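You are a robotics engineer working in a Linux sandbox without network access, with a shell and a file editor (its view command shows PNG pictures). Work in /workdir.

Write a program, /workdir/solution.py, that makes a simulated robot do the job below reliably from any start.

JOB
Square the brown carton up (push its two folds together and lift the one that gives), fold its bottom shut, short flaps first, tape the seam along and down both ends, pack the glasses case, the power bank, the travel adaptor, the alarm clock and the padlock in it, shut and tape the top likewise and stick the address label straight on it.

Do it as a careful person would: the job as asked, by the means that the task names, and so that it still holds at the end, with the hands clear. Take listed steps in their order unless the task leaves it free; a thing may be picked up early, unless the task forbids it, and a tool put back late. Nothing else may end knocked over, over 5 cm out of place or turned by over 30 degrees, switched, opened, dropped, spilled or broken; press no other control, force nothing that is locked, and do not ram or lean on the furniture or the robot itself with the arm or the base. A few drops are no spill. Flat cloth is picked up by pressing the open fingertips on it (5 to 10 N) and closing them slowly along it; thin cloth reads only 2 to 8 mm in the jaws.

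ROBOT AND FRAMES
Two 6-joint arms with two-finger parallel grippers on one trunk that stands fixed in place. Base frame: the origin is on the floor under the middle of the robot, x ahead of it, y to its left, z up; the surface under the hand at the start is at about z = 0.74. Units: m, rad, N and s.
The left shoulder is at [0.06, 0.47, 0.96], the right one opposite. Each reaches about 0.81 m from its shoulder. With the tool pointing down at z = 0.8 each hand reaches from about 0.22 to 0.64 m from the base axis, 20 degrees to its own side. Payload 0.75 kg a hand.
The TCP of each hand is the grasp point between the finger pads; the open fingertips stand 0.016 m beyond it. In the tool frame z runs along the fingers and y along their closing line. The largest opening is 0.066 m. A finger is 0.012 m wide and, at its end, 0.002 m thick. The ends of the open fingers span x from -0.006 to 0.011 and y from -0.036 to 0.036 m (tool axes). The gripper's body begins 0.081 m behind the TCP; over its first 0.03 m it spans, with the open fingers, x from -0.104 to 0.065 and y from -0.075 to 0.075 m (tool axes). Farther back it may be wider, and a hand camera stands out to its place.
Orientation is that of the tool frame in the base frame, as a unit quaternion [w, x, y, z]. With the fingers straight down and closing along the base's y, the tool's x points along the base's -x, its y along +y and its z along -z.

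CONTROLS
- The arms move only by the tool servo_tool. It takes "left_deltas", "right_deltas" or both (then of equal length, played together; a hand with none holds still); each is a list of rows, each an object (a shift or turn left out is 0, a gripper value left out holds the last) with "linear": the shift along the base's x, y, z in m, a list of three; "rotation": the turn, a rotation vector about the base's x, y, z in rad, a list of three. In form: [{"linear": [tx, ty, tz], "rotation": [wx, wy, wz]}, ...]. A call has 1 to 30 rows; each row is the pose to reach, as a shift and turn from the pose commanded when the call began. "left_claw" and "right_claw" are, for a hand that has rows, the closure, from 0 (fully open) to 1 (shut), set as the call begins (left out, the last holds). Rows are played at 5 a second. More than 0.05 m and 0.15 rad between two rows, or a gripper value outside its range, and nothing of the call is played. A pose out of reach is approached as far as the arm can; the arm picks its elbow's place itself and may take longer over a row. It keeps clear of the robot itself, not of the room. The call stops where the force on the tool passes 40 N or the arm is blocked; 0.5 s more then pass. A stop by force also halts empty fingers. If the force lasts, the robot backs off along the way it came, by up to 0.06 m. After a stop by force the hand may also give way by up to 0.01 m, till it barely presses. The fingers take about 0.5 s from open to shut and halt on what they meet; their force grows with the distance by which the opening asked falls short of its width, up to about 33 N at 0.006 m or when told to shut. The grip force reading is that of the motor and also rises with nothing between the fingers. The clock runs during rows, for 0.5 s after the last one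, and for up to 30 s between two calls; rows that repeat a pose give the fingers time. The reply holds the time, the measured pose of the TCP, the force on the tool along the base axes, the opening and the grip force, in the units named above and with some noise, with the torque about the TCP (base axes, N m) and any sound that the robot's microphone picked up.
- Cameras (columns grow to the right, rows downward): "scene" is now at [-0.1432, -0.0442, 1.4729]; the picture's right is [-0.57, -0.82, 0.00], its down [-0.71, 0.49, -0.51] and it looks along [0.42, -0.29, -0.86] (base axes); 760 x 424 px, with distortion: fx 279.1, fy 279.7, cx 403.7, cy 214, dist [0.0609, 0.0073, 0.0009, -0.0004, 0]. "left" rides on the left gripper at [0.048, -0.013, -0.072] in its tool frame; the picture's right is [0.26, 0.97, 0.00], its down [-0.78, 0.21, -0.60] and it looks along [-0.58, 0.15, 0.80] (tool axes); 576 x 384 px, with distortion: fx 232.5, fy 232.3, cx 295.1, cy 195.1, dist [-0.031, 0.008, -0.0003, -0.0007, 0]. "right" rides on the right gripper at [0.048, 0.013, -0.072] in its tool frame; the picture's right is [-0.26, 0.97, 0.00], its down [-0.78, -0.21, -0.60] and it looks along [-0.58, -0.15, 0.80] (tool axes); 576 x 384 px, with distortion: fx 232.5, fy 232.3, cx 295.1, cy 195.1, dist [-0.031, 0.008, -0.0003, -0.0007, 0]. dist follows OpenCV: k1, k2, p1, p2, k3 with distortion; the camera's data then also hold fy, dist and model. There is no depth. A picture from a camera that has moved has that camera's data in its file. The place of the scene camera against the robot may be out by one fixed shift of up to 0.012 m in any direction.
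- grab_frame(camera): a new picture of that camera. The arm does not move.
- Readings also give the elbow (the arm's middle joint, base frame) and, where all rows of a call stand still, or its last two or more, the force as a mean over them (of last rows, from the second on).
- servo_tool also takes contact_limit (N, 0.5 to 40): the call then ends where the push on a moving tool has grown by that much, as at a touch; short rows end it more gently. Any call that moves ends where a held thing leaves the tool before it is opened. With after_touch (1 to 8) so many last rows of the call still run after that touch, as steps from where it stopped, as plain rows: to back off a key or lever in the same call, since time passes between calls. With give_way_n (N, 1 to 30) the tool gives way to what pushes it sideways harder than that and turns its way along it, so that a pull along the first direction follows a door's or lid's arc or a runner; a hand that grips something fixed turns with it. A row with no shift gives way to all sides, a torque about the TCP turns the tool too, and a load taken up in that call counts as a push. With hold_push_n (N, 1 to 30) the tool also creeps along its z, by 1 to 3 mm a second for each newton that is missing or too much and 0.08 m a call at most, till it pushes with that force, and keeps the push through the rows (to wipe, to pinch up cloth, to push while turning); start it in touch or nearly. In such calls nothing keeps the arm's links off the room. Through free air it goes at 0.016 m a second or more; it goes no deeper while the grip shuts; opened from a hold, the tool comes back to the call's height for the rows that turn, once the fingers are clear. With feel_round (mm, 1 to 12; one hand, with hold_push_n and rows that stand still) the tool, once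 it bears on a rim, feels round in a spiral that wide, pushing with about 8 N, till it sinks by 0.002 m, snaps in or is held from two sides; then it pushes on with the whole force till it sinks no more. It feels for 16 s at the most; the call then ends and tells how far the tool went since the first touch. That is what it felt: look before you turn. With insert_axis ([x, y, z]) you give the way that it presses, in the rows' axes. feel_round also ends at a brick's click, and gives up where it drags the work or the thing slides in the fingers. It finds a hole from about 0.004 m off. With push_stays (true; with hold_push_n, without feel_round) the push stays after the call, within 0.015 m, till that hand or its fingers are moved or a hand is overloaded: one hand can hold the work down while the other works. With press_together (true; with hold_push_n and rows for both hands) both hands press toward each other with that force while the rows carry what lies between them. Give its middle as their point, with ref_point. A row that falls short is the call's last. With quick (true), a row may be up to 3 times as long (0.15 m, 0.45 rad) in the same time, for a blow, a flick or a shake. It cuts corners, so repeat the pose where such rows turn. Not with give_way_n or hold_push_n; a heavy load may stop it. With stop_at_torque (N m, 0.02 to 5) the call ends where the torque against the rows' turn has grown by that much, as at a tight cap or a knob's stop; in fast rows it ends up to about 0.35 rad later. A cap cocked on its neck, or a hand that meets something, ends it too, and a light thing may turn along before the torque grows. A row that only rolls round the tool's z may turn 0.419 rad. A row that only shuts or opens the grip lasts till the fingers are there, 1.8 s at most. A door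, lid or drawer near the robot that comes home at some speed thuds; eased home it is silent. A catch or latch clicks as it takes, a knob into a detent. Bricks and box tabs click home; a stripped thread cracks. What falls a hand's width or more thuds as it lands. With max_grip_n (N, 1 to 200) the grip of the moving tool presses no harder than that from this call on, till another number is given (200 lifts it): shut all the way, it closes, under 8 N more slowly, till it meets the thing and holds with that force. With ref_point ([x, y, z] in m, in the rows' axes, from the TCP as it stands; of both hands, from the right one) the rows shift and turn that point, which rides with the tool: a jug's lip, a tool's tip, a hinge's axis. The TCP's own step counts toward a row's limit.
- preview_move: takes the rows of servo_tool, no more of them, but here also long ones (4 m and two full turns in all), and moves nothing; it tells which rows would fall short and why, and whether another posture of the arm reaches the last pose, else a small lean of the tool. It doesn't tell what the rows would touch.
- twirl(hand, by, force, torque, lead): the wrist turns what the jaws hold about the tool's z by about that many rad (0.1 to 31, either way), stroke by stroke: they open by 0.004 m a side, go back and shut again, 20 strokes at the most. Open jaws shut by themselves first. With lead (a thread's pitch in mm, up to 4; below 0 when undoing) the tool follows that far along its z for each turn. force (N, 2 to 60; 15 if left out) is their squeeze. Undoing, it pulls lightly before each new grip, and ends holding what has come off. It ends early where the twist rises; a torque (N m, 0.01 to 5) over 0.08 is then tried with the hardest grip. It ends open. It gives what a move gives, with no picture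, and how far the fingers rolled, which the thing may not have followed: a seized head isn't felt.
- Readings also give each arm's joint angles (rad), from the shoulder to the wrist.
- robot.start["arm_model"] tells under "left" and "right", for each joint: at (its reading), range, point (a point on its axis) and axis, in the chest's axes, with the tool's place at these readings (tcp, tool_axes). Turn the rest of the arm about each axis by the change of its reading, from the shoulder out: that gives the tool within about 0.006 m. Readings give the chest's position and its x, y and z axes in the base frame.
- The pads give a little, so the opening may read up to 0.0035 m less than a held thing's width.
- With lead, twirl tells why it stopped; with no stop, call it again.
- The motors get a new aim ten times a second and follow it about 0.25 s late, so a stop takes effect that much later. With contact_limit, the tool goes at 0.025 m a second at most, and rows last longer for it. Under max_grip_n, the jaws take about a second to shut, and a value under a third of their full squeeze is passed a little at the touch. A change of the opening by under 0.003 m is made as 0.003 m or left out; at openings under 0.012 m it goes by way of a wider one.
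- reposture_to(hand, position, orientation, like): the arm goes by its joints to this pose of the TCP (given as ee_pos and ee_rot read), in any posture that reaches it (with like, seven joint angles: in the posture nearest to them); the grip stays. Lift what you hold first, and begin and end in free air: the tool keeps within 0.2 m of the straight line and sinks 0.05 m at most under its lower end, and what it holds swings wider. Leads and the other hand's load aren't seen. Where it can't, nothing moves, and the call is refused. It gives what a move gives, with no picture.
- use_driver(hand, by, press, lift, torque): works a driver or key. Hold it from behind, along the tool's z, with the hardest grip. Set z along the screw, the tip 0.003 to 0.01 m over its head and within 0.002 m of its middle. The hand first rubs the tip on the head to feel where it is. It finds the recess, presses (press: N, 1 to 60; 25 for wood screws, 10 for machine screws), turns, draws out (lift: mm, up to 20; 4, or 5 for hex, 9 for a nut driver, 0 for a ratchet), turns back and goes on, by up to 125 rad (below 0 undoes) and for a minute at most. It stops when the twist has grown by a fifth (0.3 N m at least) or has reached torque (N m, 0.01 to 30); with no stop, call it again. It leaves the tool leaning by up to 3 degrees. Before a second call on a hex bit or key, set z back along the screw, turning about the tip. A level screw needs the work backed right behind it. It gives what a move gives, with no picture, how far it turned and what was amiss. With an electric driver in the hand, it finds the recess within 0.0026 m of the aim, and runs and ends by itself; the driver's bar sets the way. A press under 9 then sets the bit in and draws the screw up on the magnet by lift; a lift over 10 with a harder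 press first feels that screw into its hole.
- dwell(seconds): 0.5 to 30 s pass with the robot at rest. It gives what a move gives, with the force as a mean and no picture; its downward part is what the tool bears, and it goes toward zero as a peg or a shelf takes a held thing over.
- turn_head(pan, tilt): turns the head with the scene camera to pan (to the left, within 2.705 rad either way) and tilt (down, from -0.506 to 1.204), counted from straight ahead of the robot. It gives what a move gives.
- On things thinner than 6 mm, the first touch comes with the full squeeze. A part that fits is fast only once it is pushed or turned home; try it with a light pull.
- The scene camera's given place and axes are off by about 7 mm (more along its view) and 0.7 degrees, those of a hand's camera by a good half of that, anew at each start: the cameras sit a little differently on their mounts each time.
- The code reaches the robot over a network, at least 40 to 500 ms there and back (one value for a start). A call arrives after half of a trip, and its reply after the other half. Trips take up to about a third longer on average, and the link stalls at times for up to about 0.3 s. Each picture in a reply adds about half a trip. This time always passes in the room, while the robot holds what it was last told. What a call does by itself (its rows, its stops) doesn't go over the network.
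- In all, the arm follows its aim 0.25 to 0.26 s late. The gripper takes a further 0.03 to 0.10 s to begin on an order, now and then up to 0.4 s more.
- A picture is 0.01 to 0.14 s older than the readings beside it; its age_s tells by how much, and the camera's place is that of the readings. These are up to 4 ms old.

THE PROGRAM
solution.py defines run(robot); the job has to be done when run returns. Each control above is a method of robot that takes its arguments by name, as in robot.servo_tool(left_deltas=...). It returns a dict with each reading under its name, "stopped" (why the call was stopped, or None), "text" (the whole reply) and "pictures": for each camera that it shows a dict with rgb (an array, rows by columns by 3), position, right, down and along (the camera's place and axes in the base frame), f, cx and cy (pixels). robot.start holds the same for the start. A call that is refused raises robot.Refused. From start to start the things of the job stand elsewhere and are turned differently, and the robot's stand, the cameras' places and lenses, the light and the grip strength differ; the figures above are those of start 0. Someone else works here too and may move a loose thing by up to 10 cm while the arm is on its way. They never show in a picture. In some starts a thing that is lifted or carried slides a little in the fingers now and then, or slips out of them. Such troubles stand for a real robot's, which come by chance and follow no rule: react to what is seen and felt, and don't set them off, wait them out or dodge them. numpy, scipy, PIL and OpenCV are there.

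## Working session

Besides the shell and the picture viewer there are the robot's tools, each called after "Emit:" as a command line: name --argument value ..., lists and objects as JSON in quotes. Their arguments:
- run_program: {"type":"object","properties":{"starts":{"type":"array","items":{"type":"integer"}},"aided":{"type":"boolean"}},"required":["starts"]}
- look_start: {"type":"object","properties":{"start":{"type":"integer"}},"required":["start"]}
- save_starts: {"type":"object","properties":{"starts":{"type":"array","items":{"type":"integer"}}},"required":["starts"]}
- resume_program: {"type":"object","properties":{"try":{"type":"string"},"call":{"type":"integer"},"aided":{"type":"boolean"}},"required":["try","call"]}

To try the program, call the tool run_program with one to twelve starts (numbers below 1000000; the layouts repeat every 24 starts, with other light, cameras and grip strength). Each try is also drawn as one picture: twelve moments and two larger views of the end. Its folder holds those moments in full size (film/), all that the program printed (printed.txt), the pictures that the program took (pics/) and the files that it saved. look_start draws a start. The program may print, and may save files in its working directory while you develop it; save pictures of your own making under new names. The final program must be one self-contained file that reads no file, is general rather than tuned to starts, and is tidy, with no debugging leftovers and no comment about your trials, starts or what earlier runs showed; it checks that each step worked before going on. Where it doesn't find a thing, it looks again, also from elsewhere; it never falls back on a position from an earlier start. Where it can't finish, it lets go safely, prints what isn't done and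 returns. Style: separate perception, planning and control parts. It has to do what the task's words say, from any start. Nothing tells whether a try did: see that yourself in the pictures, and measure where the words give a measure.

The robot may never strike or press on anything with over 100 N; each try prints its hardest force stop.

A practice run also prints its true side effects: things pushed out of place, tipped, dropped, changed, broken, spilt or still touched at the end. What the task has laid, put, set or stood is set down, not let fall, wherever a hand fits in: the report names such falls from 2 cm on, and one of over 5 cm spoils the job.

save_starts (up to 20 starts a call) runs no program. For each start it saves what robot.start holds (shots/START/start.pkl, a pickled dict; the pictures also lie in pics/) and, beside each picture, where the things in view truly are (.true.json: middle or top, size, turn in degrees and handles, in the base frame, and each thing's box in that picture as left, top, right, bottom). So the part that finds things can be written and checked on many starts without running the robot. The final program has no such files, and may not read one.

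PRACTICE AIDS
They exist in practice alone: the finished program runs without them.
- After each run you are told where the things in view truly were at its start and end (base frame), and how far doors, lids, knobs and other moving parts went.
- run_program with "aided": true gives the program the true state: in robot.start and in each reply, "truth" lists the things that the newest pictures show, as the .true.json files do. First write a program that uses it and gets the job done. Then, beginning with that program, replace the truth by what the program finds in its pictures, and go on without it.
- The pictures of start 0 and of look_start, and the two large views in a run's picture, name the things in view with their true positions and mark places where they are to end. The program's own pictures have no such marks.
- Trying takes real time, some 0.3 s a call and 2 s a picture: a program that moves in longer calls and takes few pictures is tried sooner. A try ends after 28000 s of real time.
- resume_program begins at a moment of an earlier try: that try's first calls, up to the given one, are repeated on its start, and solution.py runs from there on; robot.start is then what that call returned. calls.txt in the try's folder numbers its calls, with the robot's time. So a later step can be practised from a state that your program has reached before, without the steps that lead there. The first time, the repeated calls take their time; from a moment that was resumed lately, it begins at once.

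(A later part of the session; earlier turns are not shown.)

View /workdir/tmp/v.png

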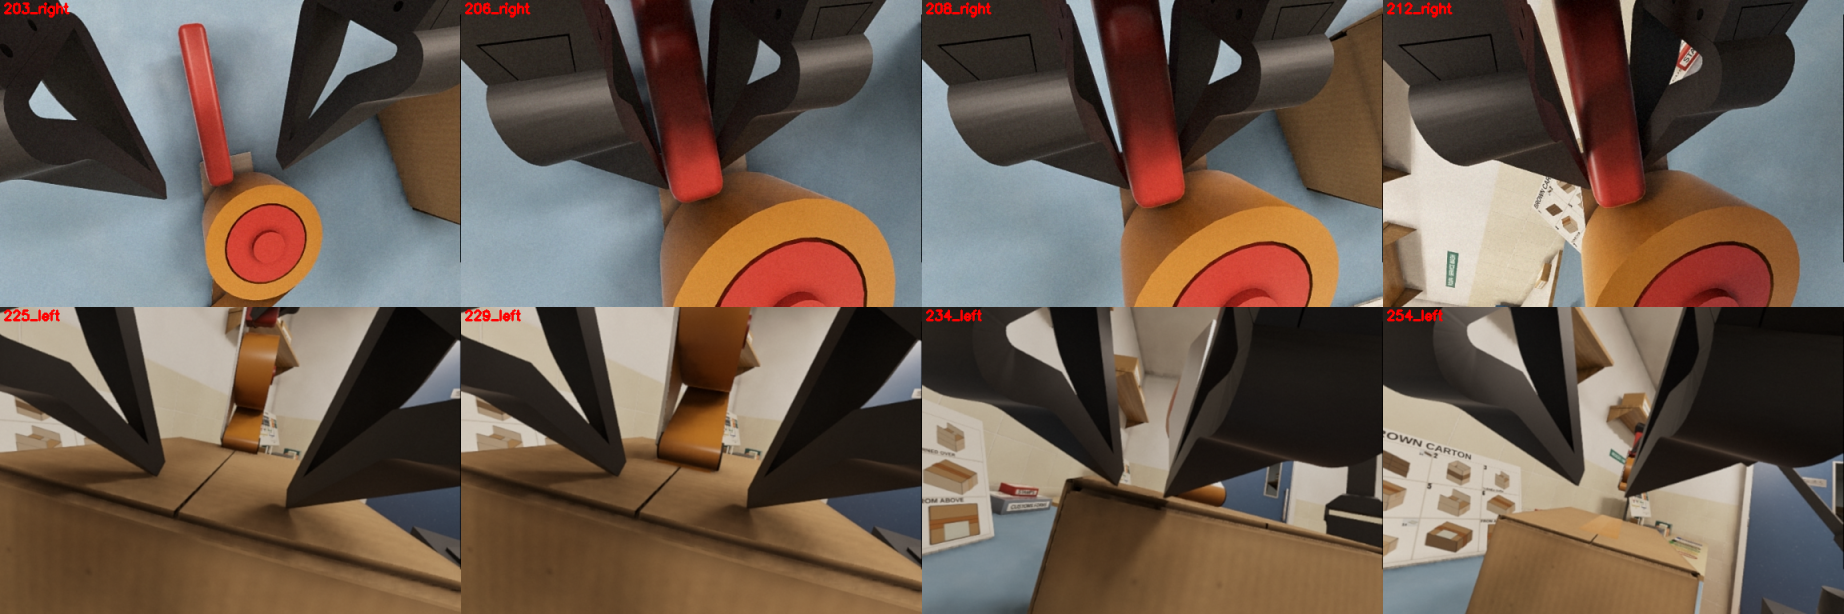

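```bash
cd /workdir && ls -la . src dev && cat src/00_head.py src/10_geometry.py
```

```text
.:
total 56
drwxr-xr-x  9 agent agent  4096 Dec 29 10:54 .
drwxr-xr-x 22 root  root   4096 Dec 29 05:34 ..
drwxr-xr-x  3 agent agent  4096 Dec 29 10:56 dev
drwxr-xr-x  2 agent agent  4096 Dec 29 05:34 pics
drwxr-xr-x 90 agent agent  4096 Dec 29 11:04 runs
drwxr-xr-x 26 agent agent  4096 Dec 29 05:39 shots
-rw-r--r--  1 agent agent  3581 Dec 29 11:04 solution.py
drwxr-xr-x  2 agent agent  4096 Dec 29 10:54 src
drwxr-xr-x  3 agent agent  4096 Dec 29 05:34 start0
drwxr-xr-x  3 agent agent  4096 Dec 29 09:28 tmp

dev:
total 132
drwxr-xr-x 3 agent agent  4096 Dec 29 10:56 .
drwxr-xr-x 9 agent agent  4096 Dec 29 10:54 ..
drwxr-xr-x 2 agent agent  4096 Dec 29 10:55 __pycache__
-rw-r--r-- 1 agent agent  3566 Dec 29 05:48 calib0.py
-rw-r--r-- 1 agent agent  2150 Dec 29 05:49 calib1.py
-rw-r--r-- 1 agent agent   816 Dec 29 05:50 calib2.py
-rw-r--r-- 1 agent agent  1727 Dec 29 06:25 calib3.py
-rw-r--r-- 1 agent agent   340 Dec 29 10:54 core.py
-rwxr-xr-x 1 agent agent  1758 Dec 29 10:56 dry
-rw-r--r-- 1 agent agent  1758 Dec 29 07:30 exp_flap1.py
-rw-r--r-- 1 agent agent   950 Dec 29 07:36 exp_flap2.py
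-rw-r--r-- 1 agent agent  1575 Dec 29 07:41 exp_flap3.py
-rw-r--r-- 1 agent agent  1582 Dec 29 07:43 exp_flap4.py
-rw-r--r-- 1 agent agent  1802 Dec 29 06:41 exp_sq.py
-rw-r--r-- 1 agent agent  2498 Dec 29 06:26 exp_stand.py
-rw-r--r-- 1 agent agent  1816 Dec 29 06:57 exp_stand2.py
-rw-r--r-- 1 agent agent  1367 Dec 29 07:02 exp_stand3.py
-rw-r--r-- 1 agent agent  1358 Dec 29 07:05 exp_stand4.py
-rw-r--r-- 1 agent agent  2581 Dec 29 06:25 fing.py
-rw-r--r-- 1 agent agent   708 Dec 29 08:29 gun.py
-rw-r--r-- 1 agent agent  2924 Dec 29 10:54 hooks.py
-rw-r--r-- 1 agent agent  1179 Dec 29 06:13 layouts.py
-rw-r--r-- 1 agent agent 13275 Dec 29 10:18 lib.py
-rwxr-xr-x 1 agent agent   309 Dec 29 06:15 log
-rw-r--r-- 1 agent agent  1129 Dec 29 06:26 ov.py
-rw-r--r-- 1 agent agent  2611 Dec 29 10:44 pack.py
-rwxr-xr-x 1 agent agent    93 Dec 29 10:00 res
-rw-r--r-- 1 agent agent  8184 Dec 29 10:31 steps.py
-rw-r--r-- 1 agent agent   960 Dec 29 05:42 view.py

src:
total 40
drwxr-xr-x 2 agent agent 4096 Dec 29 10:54 .
drwxr-xr-x 9 agent agent 4096 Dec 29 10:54 ..
-rw-r--r-- 1 agent agent  520 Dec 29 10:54 00_head.py
-rw-r--r-- 1 agent agent 2637 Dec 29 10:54 10_geometry.py
-rw-r--r-- 1 agent agent 5529 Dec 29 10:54 20_arm.py
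-rw-r--r-- 1 agent agent 3525 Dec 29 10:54 40_route.py
-rw-r--r-- 1 agent agent 9224 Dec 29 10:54 50_control.py
"""Erect, pack, tape and label a carton with two arms.

Parts, in order: geometry, arm model, perception, planning, control, the job's steps.
Lengths are in m, forces in N; angles are in degrees, except joint angles and rotation vectors (rad).
"""
import cv2
import numpy as np
from scipy.optimize import least_squares
from scipy.sparse.csgraph import dijkstra
from scipy.spatial.transform import Rotation

SIDES = ('left', 'right')
TABLE_Z = 0.74


class Trouble(Exception):
    """A step did not go as it should."""


# ======================================================================== geometry

X, Y, Z = np.eye(3)
ZERO = np.zeros(3)
rad, deg = np.radians, np.degrees
norm = np.linalg.norm


def vec(*values):
    return np.array(values, float)


def unit(v):
    return v / norm(v)


def sin(angle):
    return np.sin(rad(angle))


def cos(angle):
    return np.cos(rad(angle))


def wrap(angle, period=360):
    return (angle + period / 2) % period - period / 2


def heading(v):
    return deg(np.arctan2(v[1], v[0]))


def spin(rotvec):
    return Rotation.from_rotvec(rotvec).as_matrix()


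def turn(axis, angle):
    return spin(axis * rad(angle))


def rotvec_of(R):
    return Rotation.from_matrix(R).as_rotvec()


def tool(head, pitch, roll=0):
    """Tool axes from the fingers' heading and pitch below level; at roll 0 the jaws close level."""
    return turn(Z, head) @ turn(Y, 90 + pitch) @ turn(Z, roll)


def shifted(pose, by):
    return pose[0] + by, pose[1]


def between(a, b, fractions):
    """Poses at these fractions of the straight way from a to b."""
    turns = spin(np.outer(fractions, rotvec_of(b[1] @ a[1].T)))
    return [(a[0] + f * (b[0] - a[0]), T @ a[1]) for f, T in zip(fractions, turns)]


class Frame:
    """A level frame on the table: W is its first axis, U the one to the left of W."""

    def __init__(self, x, y, yaw):
        self.x, self.y, self.yaw = float(x), float(y), float(yaw)
        self.R = turn(Z, yaw)
        self.W, self.U = self.R[:, 0], self.R[:, 1]
        self.origin = vec(x, y, 0)

    def at(self, w, u, z):
        return self.origin + self.R @ vec(w, u, z)

    def world(self, points):
        return self.origin + points @ self.R.T

    def local(self, points):
        return (points - self.origin) @ self.R

    def moved(self, w=0.0, u=0.0, yaw=0.0):
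        return Frame(*self.at(w, u, 0)[:2], self.yaw + yaw)

    def tool(self, head, pitch, roll=0):
        return tool(self.yaw + head, pitch, roll)

    def gap(self, other):
        """Distance and turn to another frame."""
        return norm(self.origin - other.origin), abs(wrap(self.yaw - other.yaw))

    def __repr__(self):
        return f'({self.x:.4f}, {self.y:.4f}, {self.yaw:.1f})'


class Block:
    """An upright box that stands in the arms' way."""

    def __init__(self, frame, w, u, z):
        low, high = np.array([w, u, z], float).T
        self.frame, self.centre, self.half = frame, (low + high) / 2, (high - low) / 2

    def distance(self, points):
        d = np.abs(self.frame.local(points) - self.centre) - self.half
        return norm(np.maximum(d, 0), axis=-1) + np.minimum(d.max(-1), 0)
```

```bash
cd /workdir && cat src/20_arm.py src/40_route.py
```

```text
# ======================================================================== arm model

SHOULDER = {'left': vec(0.06, 0.47, 0.96), 'right': vec(0.06, -0.47, 0.96)}
JOINT_SIGN = {'left': vec(-1, 1, 1, -1, 1, -1), 'right': vec(1, 1, 1, 1, 1, 1)}
JOINT_LOW = vec(-3.0543, -1.8151, 0.0349, -3.0543, -1.8326, -3.0543)
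JOINT_HIGH = vec(3.0543, 1.2217, 3.1067, 3.0543, 2.1991, 3.0543)
ELBOW_BENT = 0.72                      # a straighter elbow misreads forces
UPPER_ARM, FOREARM, HAND = vec(0.0596, 0, 0.3), 0.3, 0.1997
FINGERTIP = vec(0.0037, 0, 0.016)
MAX_OPENING = 0.066
SAG = vec(0.011, 0.003, 0.0026, 0.013, 0.013, 0.03)          # rad per N m of the arm's own weight
GIVE = vec(0.011, 0.0038, 0.0044, 0.013, 0.013, 0.096)       # rad per N m of any other load


def about(axis, angle):
    """Rotation matrices about the y (1) or z (2) axis for an array of angles."""
    R = np.zeros(np.shape(angle) + (3, 3))
    i, j = (axis + 1) % 3, (axis + 2) % 3
    R[..., axis, axis] = 1
    R[..., i, i] = R[..., j, j] = np.cos(angle)
    R[..., j, i] = np.sin(angle)
    R[..., i, j] = -R[..., j, i]
    return R


def chain(side, q):
    """Elbow, wrist, TCP and the six links' axes; q may hold many postures."""
    q = q * JOINT_SIGN[side]
    axes = [about(2, q[..., 0])]
    for joint, axis in enumerate((1, 1, 2, 1, 2), 1):
        axes.append(axes[-1] @ about(axis, q[..., joint]))
    elbow = SHOULDER[side] + axes[1] @ UPPER_ARM
    wrist = elbow + axes[2][..., 2] * FOREARM
    return elbow, wrist, wrist + axes[5][..., 2] * HAND, axes


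def forward(side, q):
    _, _, tcp, axes = chain(side, q)
    return tcp, axes[5]


def inverse(side, poses):
    """Both wrist postures for each pose, shape (poses, 2, 6); out of reach the elbow comes out straight."""
    p, R = np.array([pose[0] for pose in poses]), np.array([pose[1] for pose in poses])
    w = p - R[:, :, 2] * HAND - SHOULDER[side]
    upper, crook = norm(UPPER_ARM), np.arctan2(UPPER_ARM[0], UPPER_ARM[2])
    bend = np.arccos(np.clip(((w * w).sum(1) - upper ** 2 - FOREARM ** 2) / (2 * upper * FOREARM), -1, 1))
    waist = np.arctan2(w[:, 1], w[:, 0])
    lift = (np.arctan2(np.hypot(w[:, 0], w[:, 1]), w[:, 2]) - crook
            - np.arctan2(FOREARM * np.sin(bend), upper + FOREARM * np.cos(bend)))
    M = (about(2, waist) @ about(1, lift + bend + crook)).transpose(0, 2, 1) @ R
    both = [[waist, lift, bend + crook, np.arctan2(s * M[:, 1, 2], s * M[:, 0, 2]),
             s * np.arccos(np.clip(M[:, 2, 2], -1, 1)), np.arctan2(s * M[:, 2, 1], -s * M[:, 2, 0])] for s in (1, -1)]
    return np.array(both).transpose(2, 0, 1) * JOINT_SIGN[side]


def follow(side, poses, q):
    """The postures that pass through these poses without a jump, starting near q."""
    path = []
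    for pair in inverse(side, poses):
        q = pair[np.abs(pair - q).sum(1).argmin()]
        path.append(q)


def slack(path):
    """How far a run of postures keeps from the joints' ends, a straight elbow and a wrist flip (rad)."""
    path = np.atleast_2d(path)
    room = min((path - JOINT_LOW).min(), (JOINT_HIGH - path).min(), path[:, 2].min() - ELBOW_BENT)
    return min(room, 0.7 - np.abs(np.diff(path, axis=0)).max(initial=0))


def joint_torques(side, q, loads):
    """Torques from loads given as (point, force, number of joints that bear it)."""
    elbow, wrist, _, axes = chain(side, q)
    directions = np.array([R[:, a] for R, a in zip(axes, (2, 1, 1, 2, 1, 2))]) * JOINT_SIGN[side][:, None]
    pivots = np.array([SHOULDER[side], SHOULDER[side], elbow, wrist, wrist, wrist])
    torques = np.zeros(6)
    for point, force, n in loads:
        torques[:n] += (np.cross(point - pivots[:n], force) * directions[:n]).sum(1)
    return torques


def own_weight(side, q):
    elbow, wrist, _, axes = chain(side, q)
    masses = ((0.8, 0.3 * SHOULDER[side] + 0.7 * elbow, 2), (0.32, 0.65 * elbow + 0.35 * wrist, 3),
              (0.41, 0.17 * elbow + 0.83 * wrist, 4), (0.115, wrist + axes[5][:, 2] * 0.047, 5),
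              (0.55, wrist + axes[5] @ vec(-0.012, 0, 0.1), 6))
    return joint_torques(side, q, [(point, -9.81 * mass * Z, n) for mass, point, n in masses])


def tip_at(point, R, tip=FINGERTIP):
    """The pose that puts the middle of the fingertips at a point."""
    return point - R @ tip, R


def hand_balls(opening=MAX_OPENING):
    """Balls (x, y, z, radius) in the tool frame that fill the gripper; the first eight are the fingers."""
    fingers = [(x, s * (opening / 2 + y), z, r) for x, y, z, r in
               ((0.004, 0.001, 0.011, 0.005), (0.003, 0.005, -0.004, 0.008),
                (0.002, 0.011, -0.024, 0.014), (0.0, 0.011, -0.05, 0.022)) for s in (1, -1)]
    rail = [(0, y, -0.093, 0.02) for y in (-0.058, -0.03, 0, 0.03, 0.058)]
    cameras = [(-0.082, 0, -0.105, 0.028), (-0.045, 0, -0.12, 0.02), (0.05, 0.01, -0.085, 0.017),
               (0.05, -0.01, -0.085, 0.017)]
    motors = [(0, 0, -0.13, 0.035), (0, 0, -0.165, 0.035), (0, 0, -0.2, 0.038)]
    return np.array(fingers + rail + cameras + motors)


def arm_balls(side, q, hand):
    """Centres (postures, balls, 3) and radii of the balls that fill a whole arm."""
    elbow, wrist, tcp, axes = chain(side, np.atleast_2d(q))
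    links = [elbow + f * (wrist - elbow) for f in (0, 0.2, 0.4, 0.6, 0.8)]
    links += [elbow + f * (SHOULDER[side] - elbow) for f in (0.2, 0.4)]
    centres = np.concatenate([tcp[:, None] + hand[:, :3] @ axes[5].transpose(0, 2, 1), np.stack(links, 1)], 1)
    return centres, np.r_[hand[:, 3], [0.04] * len(links)]


# ======================================================================== planning

JOINT_REACH = vec(0.5, 0.5, 0.4, 0.15, 0.2, 0.1)      # about how far the hand goes per rad of each joint
ROBOT_BODY = [Block(Frame(0, 0, 0), (-0.5, 0.18), (-0.59, 0.59), (0, 0.835))] + [
    Block(Frame(0.06, y, 0), (-0.07, 0.06), (-0.06, 0.06), (0, 1.0)) for y in (0.47, -0.47)]


def clearance(side, q, hand, blocks, other=None):
    """Least distance of the arm from the blocks and from the other arm's balls, for each posture."""
    centres, radii = arm_balls(side, q, hand)
    gaps = np.min([block.distance(centres) for block in blocks], 0) - radii
    if other is not None:
        apart = norm(centres[:, :, None] - other[0][0], axis=-1) - other[1]
        gaps = np.minimum(gaps, apart.min(-1) - radii)
    return gaps.min(1)


def filled_in(poses, step=0.03, angle=0.12):
    """The straight ways between poses, cut into short steps."""
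    dense = [poses[0]]
    for a, b in zip(poses, poses[1:]):
        n = int(max(norm(b[0] - a[0]) / step, norm(rotvec_of(b[1] @ a[1].T)) / angle)) + 1
        dense += between(a, b, np.arange(1, n + 1) / n)
    return dense


def best_postures(side, poses, now=None):
    """The better of the two wrist postures for a whole motion: its slack and its postures."""
    dense = filled_in(poses)
    paths = [follow(side, dense, q) for q in inverse(side, dense[:1])[0]]
    path = max(paths, key=lambda p: min(slack(p), 0.15) - (0 if now is None else 0.002 * np.abs(p[0] - now).sum()))
    return slack(path), path


def plan_route(start, goal, gap, margin=0.025):
    """Postures from start to goal whose joining lines keep gap(postures) above the margin."""
    ends = np.array([start, goal])
    gaps_at_ends = gap(ends)

    def free(q):
        away = norm((q[:, None] - ends) * JOINT_REACH, axis=-1)
        return gap(q) > np.minimum(margin, (gaps_at_ends - 0.002 + 0.2 * away).min(1))

    def line_is_free(a, b):
        n = int(norm((b - a) * JOINT_REACH) / 0.012) + 2
        return free(a + np.linspace(0, 1, n)[:, None] * (b - a)).all()

    if line_is_free(start, goal):
        return ends
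    random = np.random.default_rng(0)
    nodes, tested = ends, {(0, 1): False}
    for spread in (0.12, 0.25, 0.4, 0.6, 0.9):
        along = np.clip(random.uniform(-0.4, 1.4, (90, 1)), 0, 1)
        noise = random.normal(size=(90, 6)) * vec(0.6, 1, 1, 0.7, 1, 0.5) - vec(0, 0.8, 0, 0, 0, 0)
        new = np.clip(start + along * (goal - start) + spread * noise, JOINT_LOW + 0.1, JOINT_HIGH - 0.1)
        new = new[new[:, 2] > ELBOW_BENT]
        nodes = np.r_[nodes, new[free(new)]]
        cost = norm((nodes[:, None] - nodes) * JOINT_REACH, axis=-1) + 0.05
        for (i, j), is_free in tested.items():
            if not is_free:
                cost[i, j] = cost[j, i] = np.inf
        for _ in range(250):
            length, previous = dijkstra(cost, indices=1, return_predecessors=True)
            if not np.isfinite(length[0]):
                break
            route = [0]
            while route[-1] != 1:
                route.append(previous[route[-1]])
            for i, j in zip(route, route[1:]):
                edge = min(i, j), max(i, j)
                if edge not in tested:
                    tested[edge] = line_is_free(nodes[i], nodes[j])
                if not tested[edge]:
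                    cost[i, j] = cost[j, i] = np.inf
                    break
            else:
                return nodes[route]
    raise Trouble('the arm finds no free way')
```

```bash
cd /workdir && cat src/50_control.py dev/core.py dev/hooks.py dev/dry
```

```text
# ======================================================================== control

ROW_TIME = 0.2
FORCE_STEP = 2.5                       # most that a push changes from row to row
HOME = {'left': vec(0.1, -0.5, 1.9, 0, 1.5, 0), 'right': vec(-0.1, -0.5, 1.9, 0, 1.5, 0)}


class Stopped(Trouble):
    """A move ended early: the arm met something, or what it held left the fingers."""


class Arm:
    """One arm's state. Poses and postures here are true ones, not readings."""

    def __init__(self, side):
        self.side = side
        self.offsets = np.zeros(6)     # true joint angles minus their readings
        self.mount = np.zeros(6)       # turn and shift of the hand camera on its mount
        self.push, self.pushing = ZERO, ZERO       # the force wanted, and how far it is built up
        self.push_point = FINGERTIP
        self.load = None               # mass, and its place in the tool frame
        self.held = np.zeros((0, 4))   # balls that fill what the hand holds
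        self.direction = np.zeros(6)   # the way that each joint last moved

    def read(self, reply):
        self.reading = np.delete(reply[self.side + '_joint angles'], 2)
        self.read_position = vec(*reply[self.side + '_ee_pos'])
        self.opening = reply[self.side + '_opening']

    @property
    def pose(self):
        p, R = forward(self.side, self.reading + self.offsets)
        return p + self.read_position - forward(self.side, self.reading)[0], R

    @property
    def aim(self):
        return forward(self.side, self.posture)

    @property
    def balls(self):
        return np.r_[hand_balls(self.opening), self.held]

    def command_for(self, q):
        """The joint command at which the soft joints settle on q, with the load and the push."""
        weight = own_weight(self.side, q)
        p, R = forward(self.side, q)
        loads = [(p + R @ self.push_point, self.pushing, 6)]
        if self.load:
            loads.append((p + R @ self.load[1], 9.81 * self.load[0] * Z, 6))
        friction = 0.00085 * vec(2, 5 + 1.3 * abs(weight[1]), 3 + 1.3 * abs(weight[2]), 3, 3, 3)
        return q - self.offsets - SAG * weight + GIVE * joint_torques(self.side, q, loads) + friction * self.direction

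    def step_to(self, q):
        """Advance by one row; gives the pose to command."""
        self.direction = np.clip(self.direction + (q - self.posture) / 0.003, -1, 1)
        change = self.push - self.pushing
        self.pushing = self.pushing + change * min(1, FORCE_STEP / (norm(change) + 1e-9))
        self.posture = q
        return forward(self.side, self.command_for(q))

    def settle(self):
        """Take the present place for the aim, as after a stop."""
        self.push, self.pushing, self.direction = ZERO, ZERO, np.zeros(6)
        self.posture = self.reading + self.offsets
        self.commanded = forward(self.side, self.command_for(self.posture))


class Rig:
    """Moves the two arms and takes pictures."""

    def __init__(self, robot):
        self.robot = robot
        self.arms = {side: Arm(side) for side in SIDES}
        self.left, self.right = self.arms['left'], self.arms['right']
        self.blocks = {'table': Block(Frame(0, 0, 0), (0, 2), (-2, 2), (0, TABLE_Z))}
        self.scene_error = np.zeros(6)
        self.sounds = []
        for arm in self.arms.values():
            arm.read(robot.start)
            arm.settle()

    def call(self, control, **arguments):
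        try:
            reply = getattr(self.robot, control)(**arguments)
        except self.robot.Refused as refusal:
            raise Trouble(f'{control} was refused: {refusal}') from refusal
        if 'left_ee_pos' in reply:
            for arm in self.arms.values():
                arm.read(reply)
        self.sounds += [line for line in reply['text'].splitlines() if line.startswith('heard')]
        return reply

    def heard(self, sound):
        """Whether this was heard since the last time of asking."""
        sounds, self.sounds = self.sounds, []
        return any(sound in line for line in sounds)

    def wait(self, seconds):
        self.call('dwell', seconds=seconds)

    def reposture(self, side, q):
        """Go by the joints; this also makes the commanded pose known exactly."""
        arm = self.arms[side]
        arm.commanded = p, R = arm.step_to(q)
        x, y, z, w = Rotation.from_matrix(R).as_quat()
        reply = self.call('reposture_to', hand=side, position=p.tolist(), orientation=[w, x, y, z],
                          like=np.insert(arm.command_for(q), 2, 0).tolist())
        if reply['stopped']:
            arm.settle()
            raise Stopped(reply['stopped'])

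    def play(self, paths, claws=None, **options):
        """Play one posture a row for each side in paths, and more rows while a push builds up."""
        ramp = max(norm(self.arms[side].push - self.arms[side].pushing) for side in paths) / FORCE_STEP
        count = max(int(np.ceil(ramp - 1e-6)), *map(len, paths.values()))
        for first in range(0, count, 30):
            arguments = dict(options)
            for side, path in paths.items():
                arm = self.arms[side]
                poses = [arm.step_to(path[min(i, len(path) - 1)]) for i in range(first, min(first + 30, count))]
                arguments[side + '_deltas'] = [{'linear': (p - arm.commanded[0]).tolist(),
                                                'rotation': rotvec_of(R @ arm.commanded[1].T).tolist()}
                                               for p, R in poses]
                arm.commanded = poses[-1]
                if claws and side in claws:
                    arguments[side + '_claw'] = float(claws[side])
            reply = self.call('servo_tool', **arguments)
            if reply['stopped']:
                for side in paths:
                    self.arms[side].settle()
                raise Stopped(reply['stopped'])

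    def move(self, speed=0.15, turn_speed=0.6, claws=None, **goals):
        """Straight moves of one hand or both together, each through a pose or a list of poses."""
        ways = {side: [self.arms[side].aim] + (goal if isinstance(goal, list) else [goal])
                for side, goal in goals.items()}
        legs = max(map(len, ways.values())) - 1
        ways = {side: way + way[-1:] * (legs + 1 - len(way)) for side, way in ways.items()}
        times = np.cumsum([0] + [1e-4 + max(max(norm(way[i + 1][0] - way[i][0]) / speed,
                                                norm(rotvec_of(way[i + 1][1] @ way[i][1].T)) / turn_speed)
                                            for way in ways.values()) for i in range(legs)])
        rows = np.linspace(0, times[-1], int(times[-1] / ROW_TIME) + 2)[1:]
        progress = np.minimum(np.interp(rows, times, np.arange(legs + 1)), legs - 1e-9)
        paths = {}
        for side, way in ways.items():
            poses = [between(way[int(s)], way[int(s) + 1], [s % 1])[0] for s in progress]
            paths[side] = follow(side, poses, self.arms[side].posture)
            if slack(np.r_[[self.arms[side].posture], paths[side]]) < -0.4:
                raise Trouble(f'the {side} arm cannot follow a move')
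        self.play(paths, claws)

    def hold(self, rows=1, claws=None, sides=SIDES, **options):
        """Stand still for some rows, while a push changes or the jaws move."""
        self.play({side: [self.arms[side].posture] * rows for side in sides}, claws, **options)

    def grip(self, side, closure, rows=4, **options):
        self.hold(rows, {side: closure}, [side], **options)

    def gap(self, side, ignore=()):
        """A function from postures to their clearance in the room as it is now."""
        other = self.arms[SIDES[side == 'left']]
        blocks = ROBOT_BODY + [block for name, block in self.blocks.items() if name not in ignore]
        balls = arm_balls(other.side, other.posture, other.balls)
        return lambda q: clearance(side, q, self.arms[side].balls, blocks, balls)

    def travel(self, side, goal, then=(), claw=None, pace=1.0):
        """Go round everything to a posture, or to a pose in the posture that suits the poses after it."""
        arm = self.arms[side]
        if isinstance(goal, tuple):
            room, path = best_postures(side, [goal, *then], arm.posture)
            if room < -0.15:
                raise Trouble(f'the {side} arm does not reach')
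            goal = path[0]
        route = plan_route(arm.posture, goal, self.gap(side))
        rows = []
        for a, b in zip(route, route[1:]):
            p, R = forward(side, a + np.linspace(0, 1, 41)[:, None] * (b - a))
            steps = np.maximum(norm(np.diff(p, axis=0), axis=1) / 0.043,
                               norm(rotvec_of(R[1:] @ R[:-1].transpose(0, 2, 1)), axis=1) / 0.135)
            steps = np.cumsum(np.r_[0, np.maximum(steps, np.abs(b - a).max() / 40 / 0.2) / pace + 1e-6])
            marks = np.linspace(0, steps[-1], int(steps[-1]) + 2)[1:]
            rows += [a + f * (b - a) for f in np.interp(marks, steps, np.linspace(0, 1, 41))] + [b]
        self.play({side: rows[:-1]}, None if claw is None else {side: claw})
        if np.abs(arm.reading + arm.offsets - goal).max() > 0.4:
            self.reposture(side, goal)


"dev access to the src parts, with logging and resume"
import glob,os,sys,pickle,time
import numpy as np
np.set_printoptions(precision=4,suppress=True,linewidth=160)
for _f in sorted(glob.glob('/workdir/src/*.py')): exec(compile(open(_f).read(),_f,'exec'))
exec(compile(open('/workdir/dev/hooks.py').read(),'/workdir/dev/hooks.py','exec'))
import os,sys,glob,pickle,time
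class Dev: n=0; truth={}; clock=0; quiet=False; job=None
_call=Rig.call
def _logged(s,control,**a):
    Dev.n+=1; r=_call(s,control,**a); Dev.clock=r.get('clock',Dev.clock)
    for t in r.get('truth',[]): Dev.truth[t['name']]=dict(t,n=Dev.n)
    if control in('servo_tool','reposture_to'):
        for k in SIDES:
            if k+'_deltas' in a or a.get('hand')==k:
                h=s.arms[k]; p,R=h.pose; dp,dR=h.aim
                print(f"[{Dev.n} t={Dev.clock:.0f}] {k[0]} p={p.round(3)} e={((p-dp)*1000).round().astype(int)} re={deg(rotvec_of(R@dR.T)).round().astype(int)} f={np.round(r[k+'_wrist_force']).astype(int)} op={h.opening}")
    for l in r['text'].split('\n'):
        if l.startswith(('heard','stopped')) or 'leant' in l: print('   >>',Dev.n,l[:150])
    if control=='grab_frame':
        c=a['camera']; os.makedirs('my',exist_ok=True); p=r['pictures'][c]; name=f'my/{Dev.n:03d}_{c}'; cv2.imwrite(name+'.png',p['rgb'][:,:,::-1])
        pickle.dump({'pic':{k:v for k,v in p.items() if k!='rgb'},'truth':r.get('truth'),'arms':{k:dict(s.arms[k].__dict__) for k in SIDES},'scene_error':s.scene_error},open(name+'.pkl','wb'))
    return r
Rig.call=_logged
def save(rig):
    os.makedirs('st',exist_ok=True); rb=rig.robot; rig.robot=None
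    pickle.dump((Dev.job or rig,Dev.n,Dev.truth),open(f'st/{Dev.n}.pk','wb')); rig.robot=rb
def _saving(f):
    def g(s,*a,**k):
        try: return f(s,*a,**k)
        finally: save(s)
    return g
for _n in('play','reposture','wait'): setattr(Rig,_n,_saving(getattr(Rig,_n)))
def flaps(*only):
    out=[]; o2=[]
    for n,t in Dev.truth.items():
        if t['n']!=Dev.n: continue
        if 'now' in t:
            if abs(t['now'])>0.5: out.append(f"{n.replace('brown carton ','').replace(' flap','').replace(' wall','').replace(' bottom','B').replace(' top','T')}={t['now']:g}")
        elif n=='brown carton' or any(o in n for o in only) or ('tape' in n and 'gun' not in n): o2.append(f"{n.split()[-1]} {t.get('centre',t.get('top'))} yaw {t.get('yaw')} tilt {t.get('tilt')}")
    print('    T',' '.join(sorted(out)),'|','; '.join(o2))
def see(rig,c='scene',*only):
    rig.call('grab_frame',camera=c); flaps(*only); save(rig)
def begin(robot,state=None):
    sys.stdout=open('log.txt','w',buffering=1); rig=Rig(robot)
    if state:
        f=glob.glob(f'/workdir/runs/{state[0]:03d}_*/st/{state[1]}.pk*')[0]; d=pickle.load(open(f,'rb'))
        if f.endswith('pk'):
            o,Dev.n,Dev.truth=d; getattr(o,'rig',o).robot=robot; return o
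        Dev.n,Dev.truth=d['n'],d['truth']
        for k,h in rig.arms.items(): e=d[k]; h.offsets=e['off']; h.commanded=e['cp'],e['cR']; h.posture=e['dq']; h.direction=e['dir']; h.reading=e['q']; h.read_position=e['rp']; h.opening=e['open']
        rig.right.mount=np.r_[rad([-0.41,-0.37,0.13]),0.0047,0.0001,-0.0033]; rig.left.mount=np.r_[rad([-0.14,-0.25,0.33]),0,-0.0003,0.0044]
    return rig
#!/usr/bin/env python3
"dry run of solution.py on a perfect fake robot"
import sys,os,pickle,runpy,time; sys.path.insert(0,'/workdir/dev')
import core; from core import *
os.makedirs('/workdir/tmp/dry',exist_ok=True); os.chdir('/workdir/tmp/dry')
class R:
    class Refused(Exception): pass
    start=pickle.load(open('/workdir/shots/14/start.pkl','rb'))
T=[0]
def call(s,name,**kw):
    Dev.n+=1; T[0]+=0.8
    for k,h in s.arms.items():
        h.reading=h.posture-h.offsets; h.read_position=forward(k,h.reading)[0]
        if k+'_claw' in kw: h.opening=max(0.066*(1-kw[k+'_claw']),0.04*(kw[k+'_claw']==1 and 'max_grip_n' in kw))
        if k+'_deltas' in kw:
            p=ZERO;Q=np.eye(3); T[0]+=0.2*len(kw[k+'_deltas'])/(1+('left_deltas' in kw and 'right_deltas' in kw))
            for d in kw[k+'_deltas']:
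                p2=vec(*d['linear']);Q2=spin(d.get('rotation',ZERO))
                if norm(p2-p)>0.05 or norm(rotvec_of(Q2@Q.T))>0.15: sys.stderr.write(f'step too big call {Dev.n} {k}\n')
                p,Q=p2,Q2
    return {'stopped':None,'text':'','pictures':R.start['pictures']}
Rig.call=call; core.save=lambda r:None
op=Rig.play
def play(s,paths,*a,**k):
    for side,p in paths.items():
        sl=slack(np.r_[[s.arms[side].posture],p]); g=s.gap(side,('carton','table','gun'))(np.array(p)).min() if 0 else 1
        if sl<0.02: sys.stderr.write(f'slack {sl:.2f} call {Dev.n+1} {side} line {[f.lineno for f in __import__("traceback").extract_stack() if "dry" not in f.filename and "runpy" not in f.filename][:3]} {np.array(p)[-1].round(2)}\n')
    return op(s,paths,*a,**k)
Rig.play=play
t=time.time(); runpy.run_path('/workdir/solution.py')['run'](R()); sys.stderr.write(f'dry ok, robot time {T[0]:.0f} s, cpu {time.time()-t:.1f} s\n')
```

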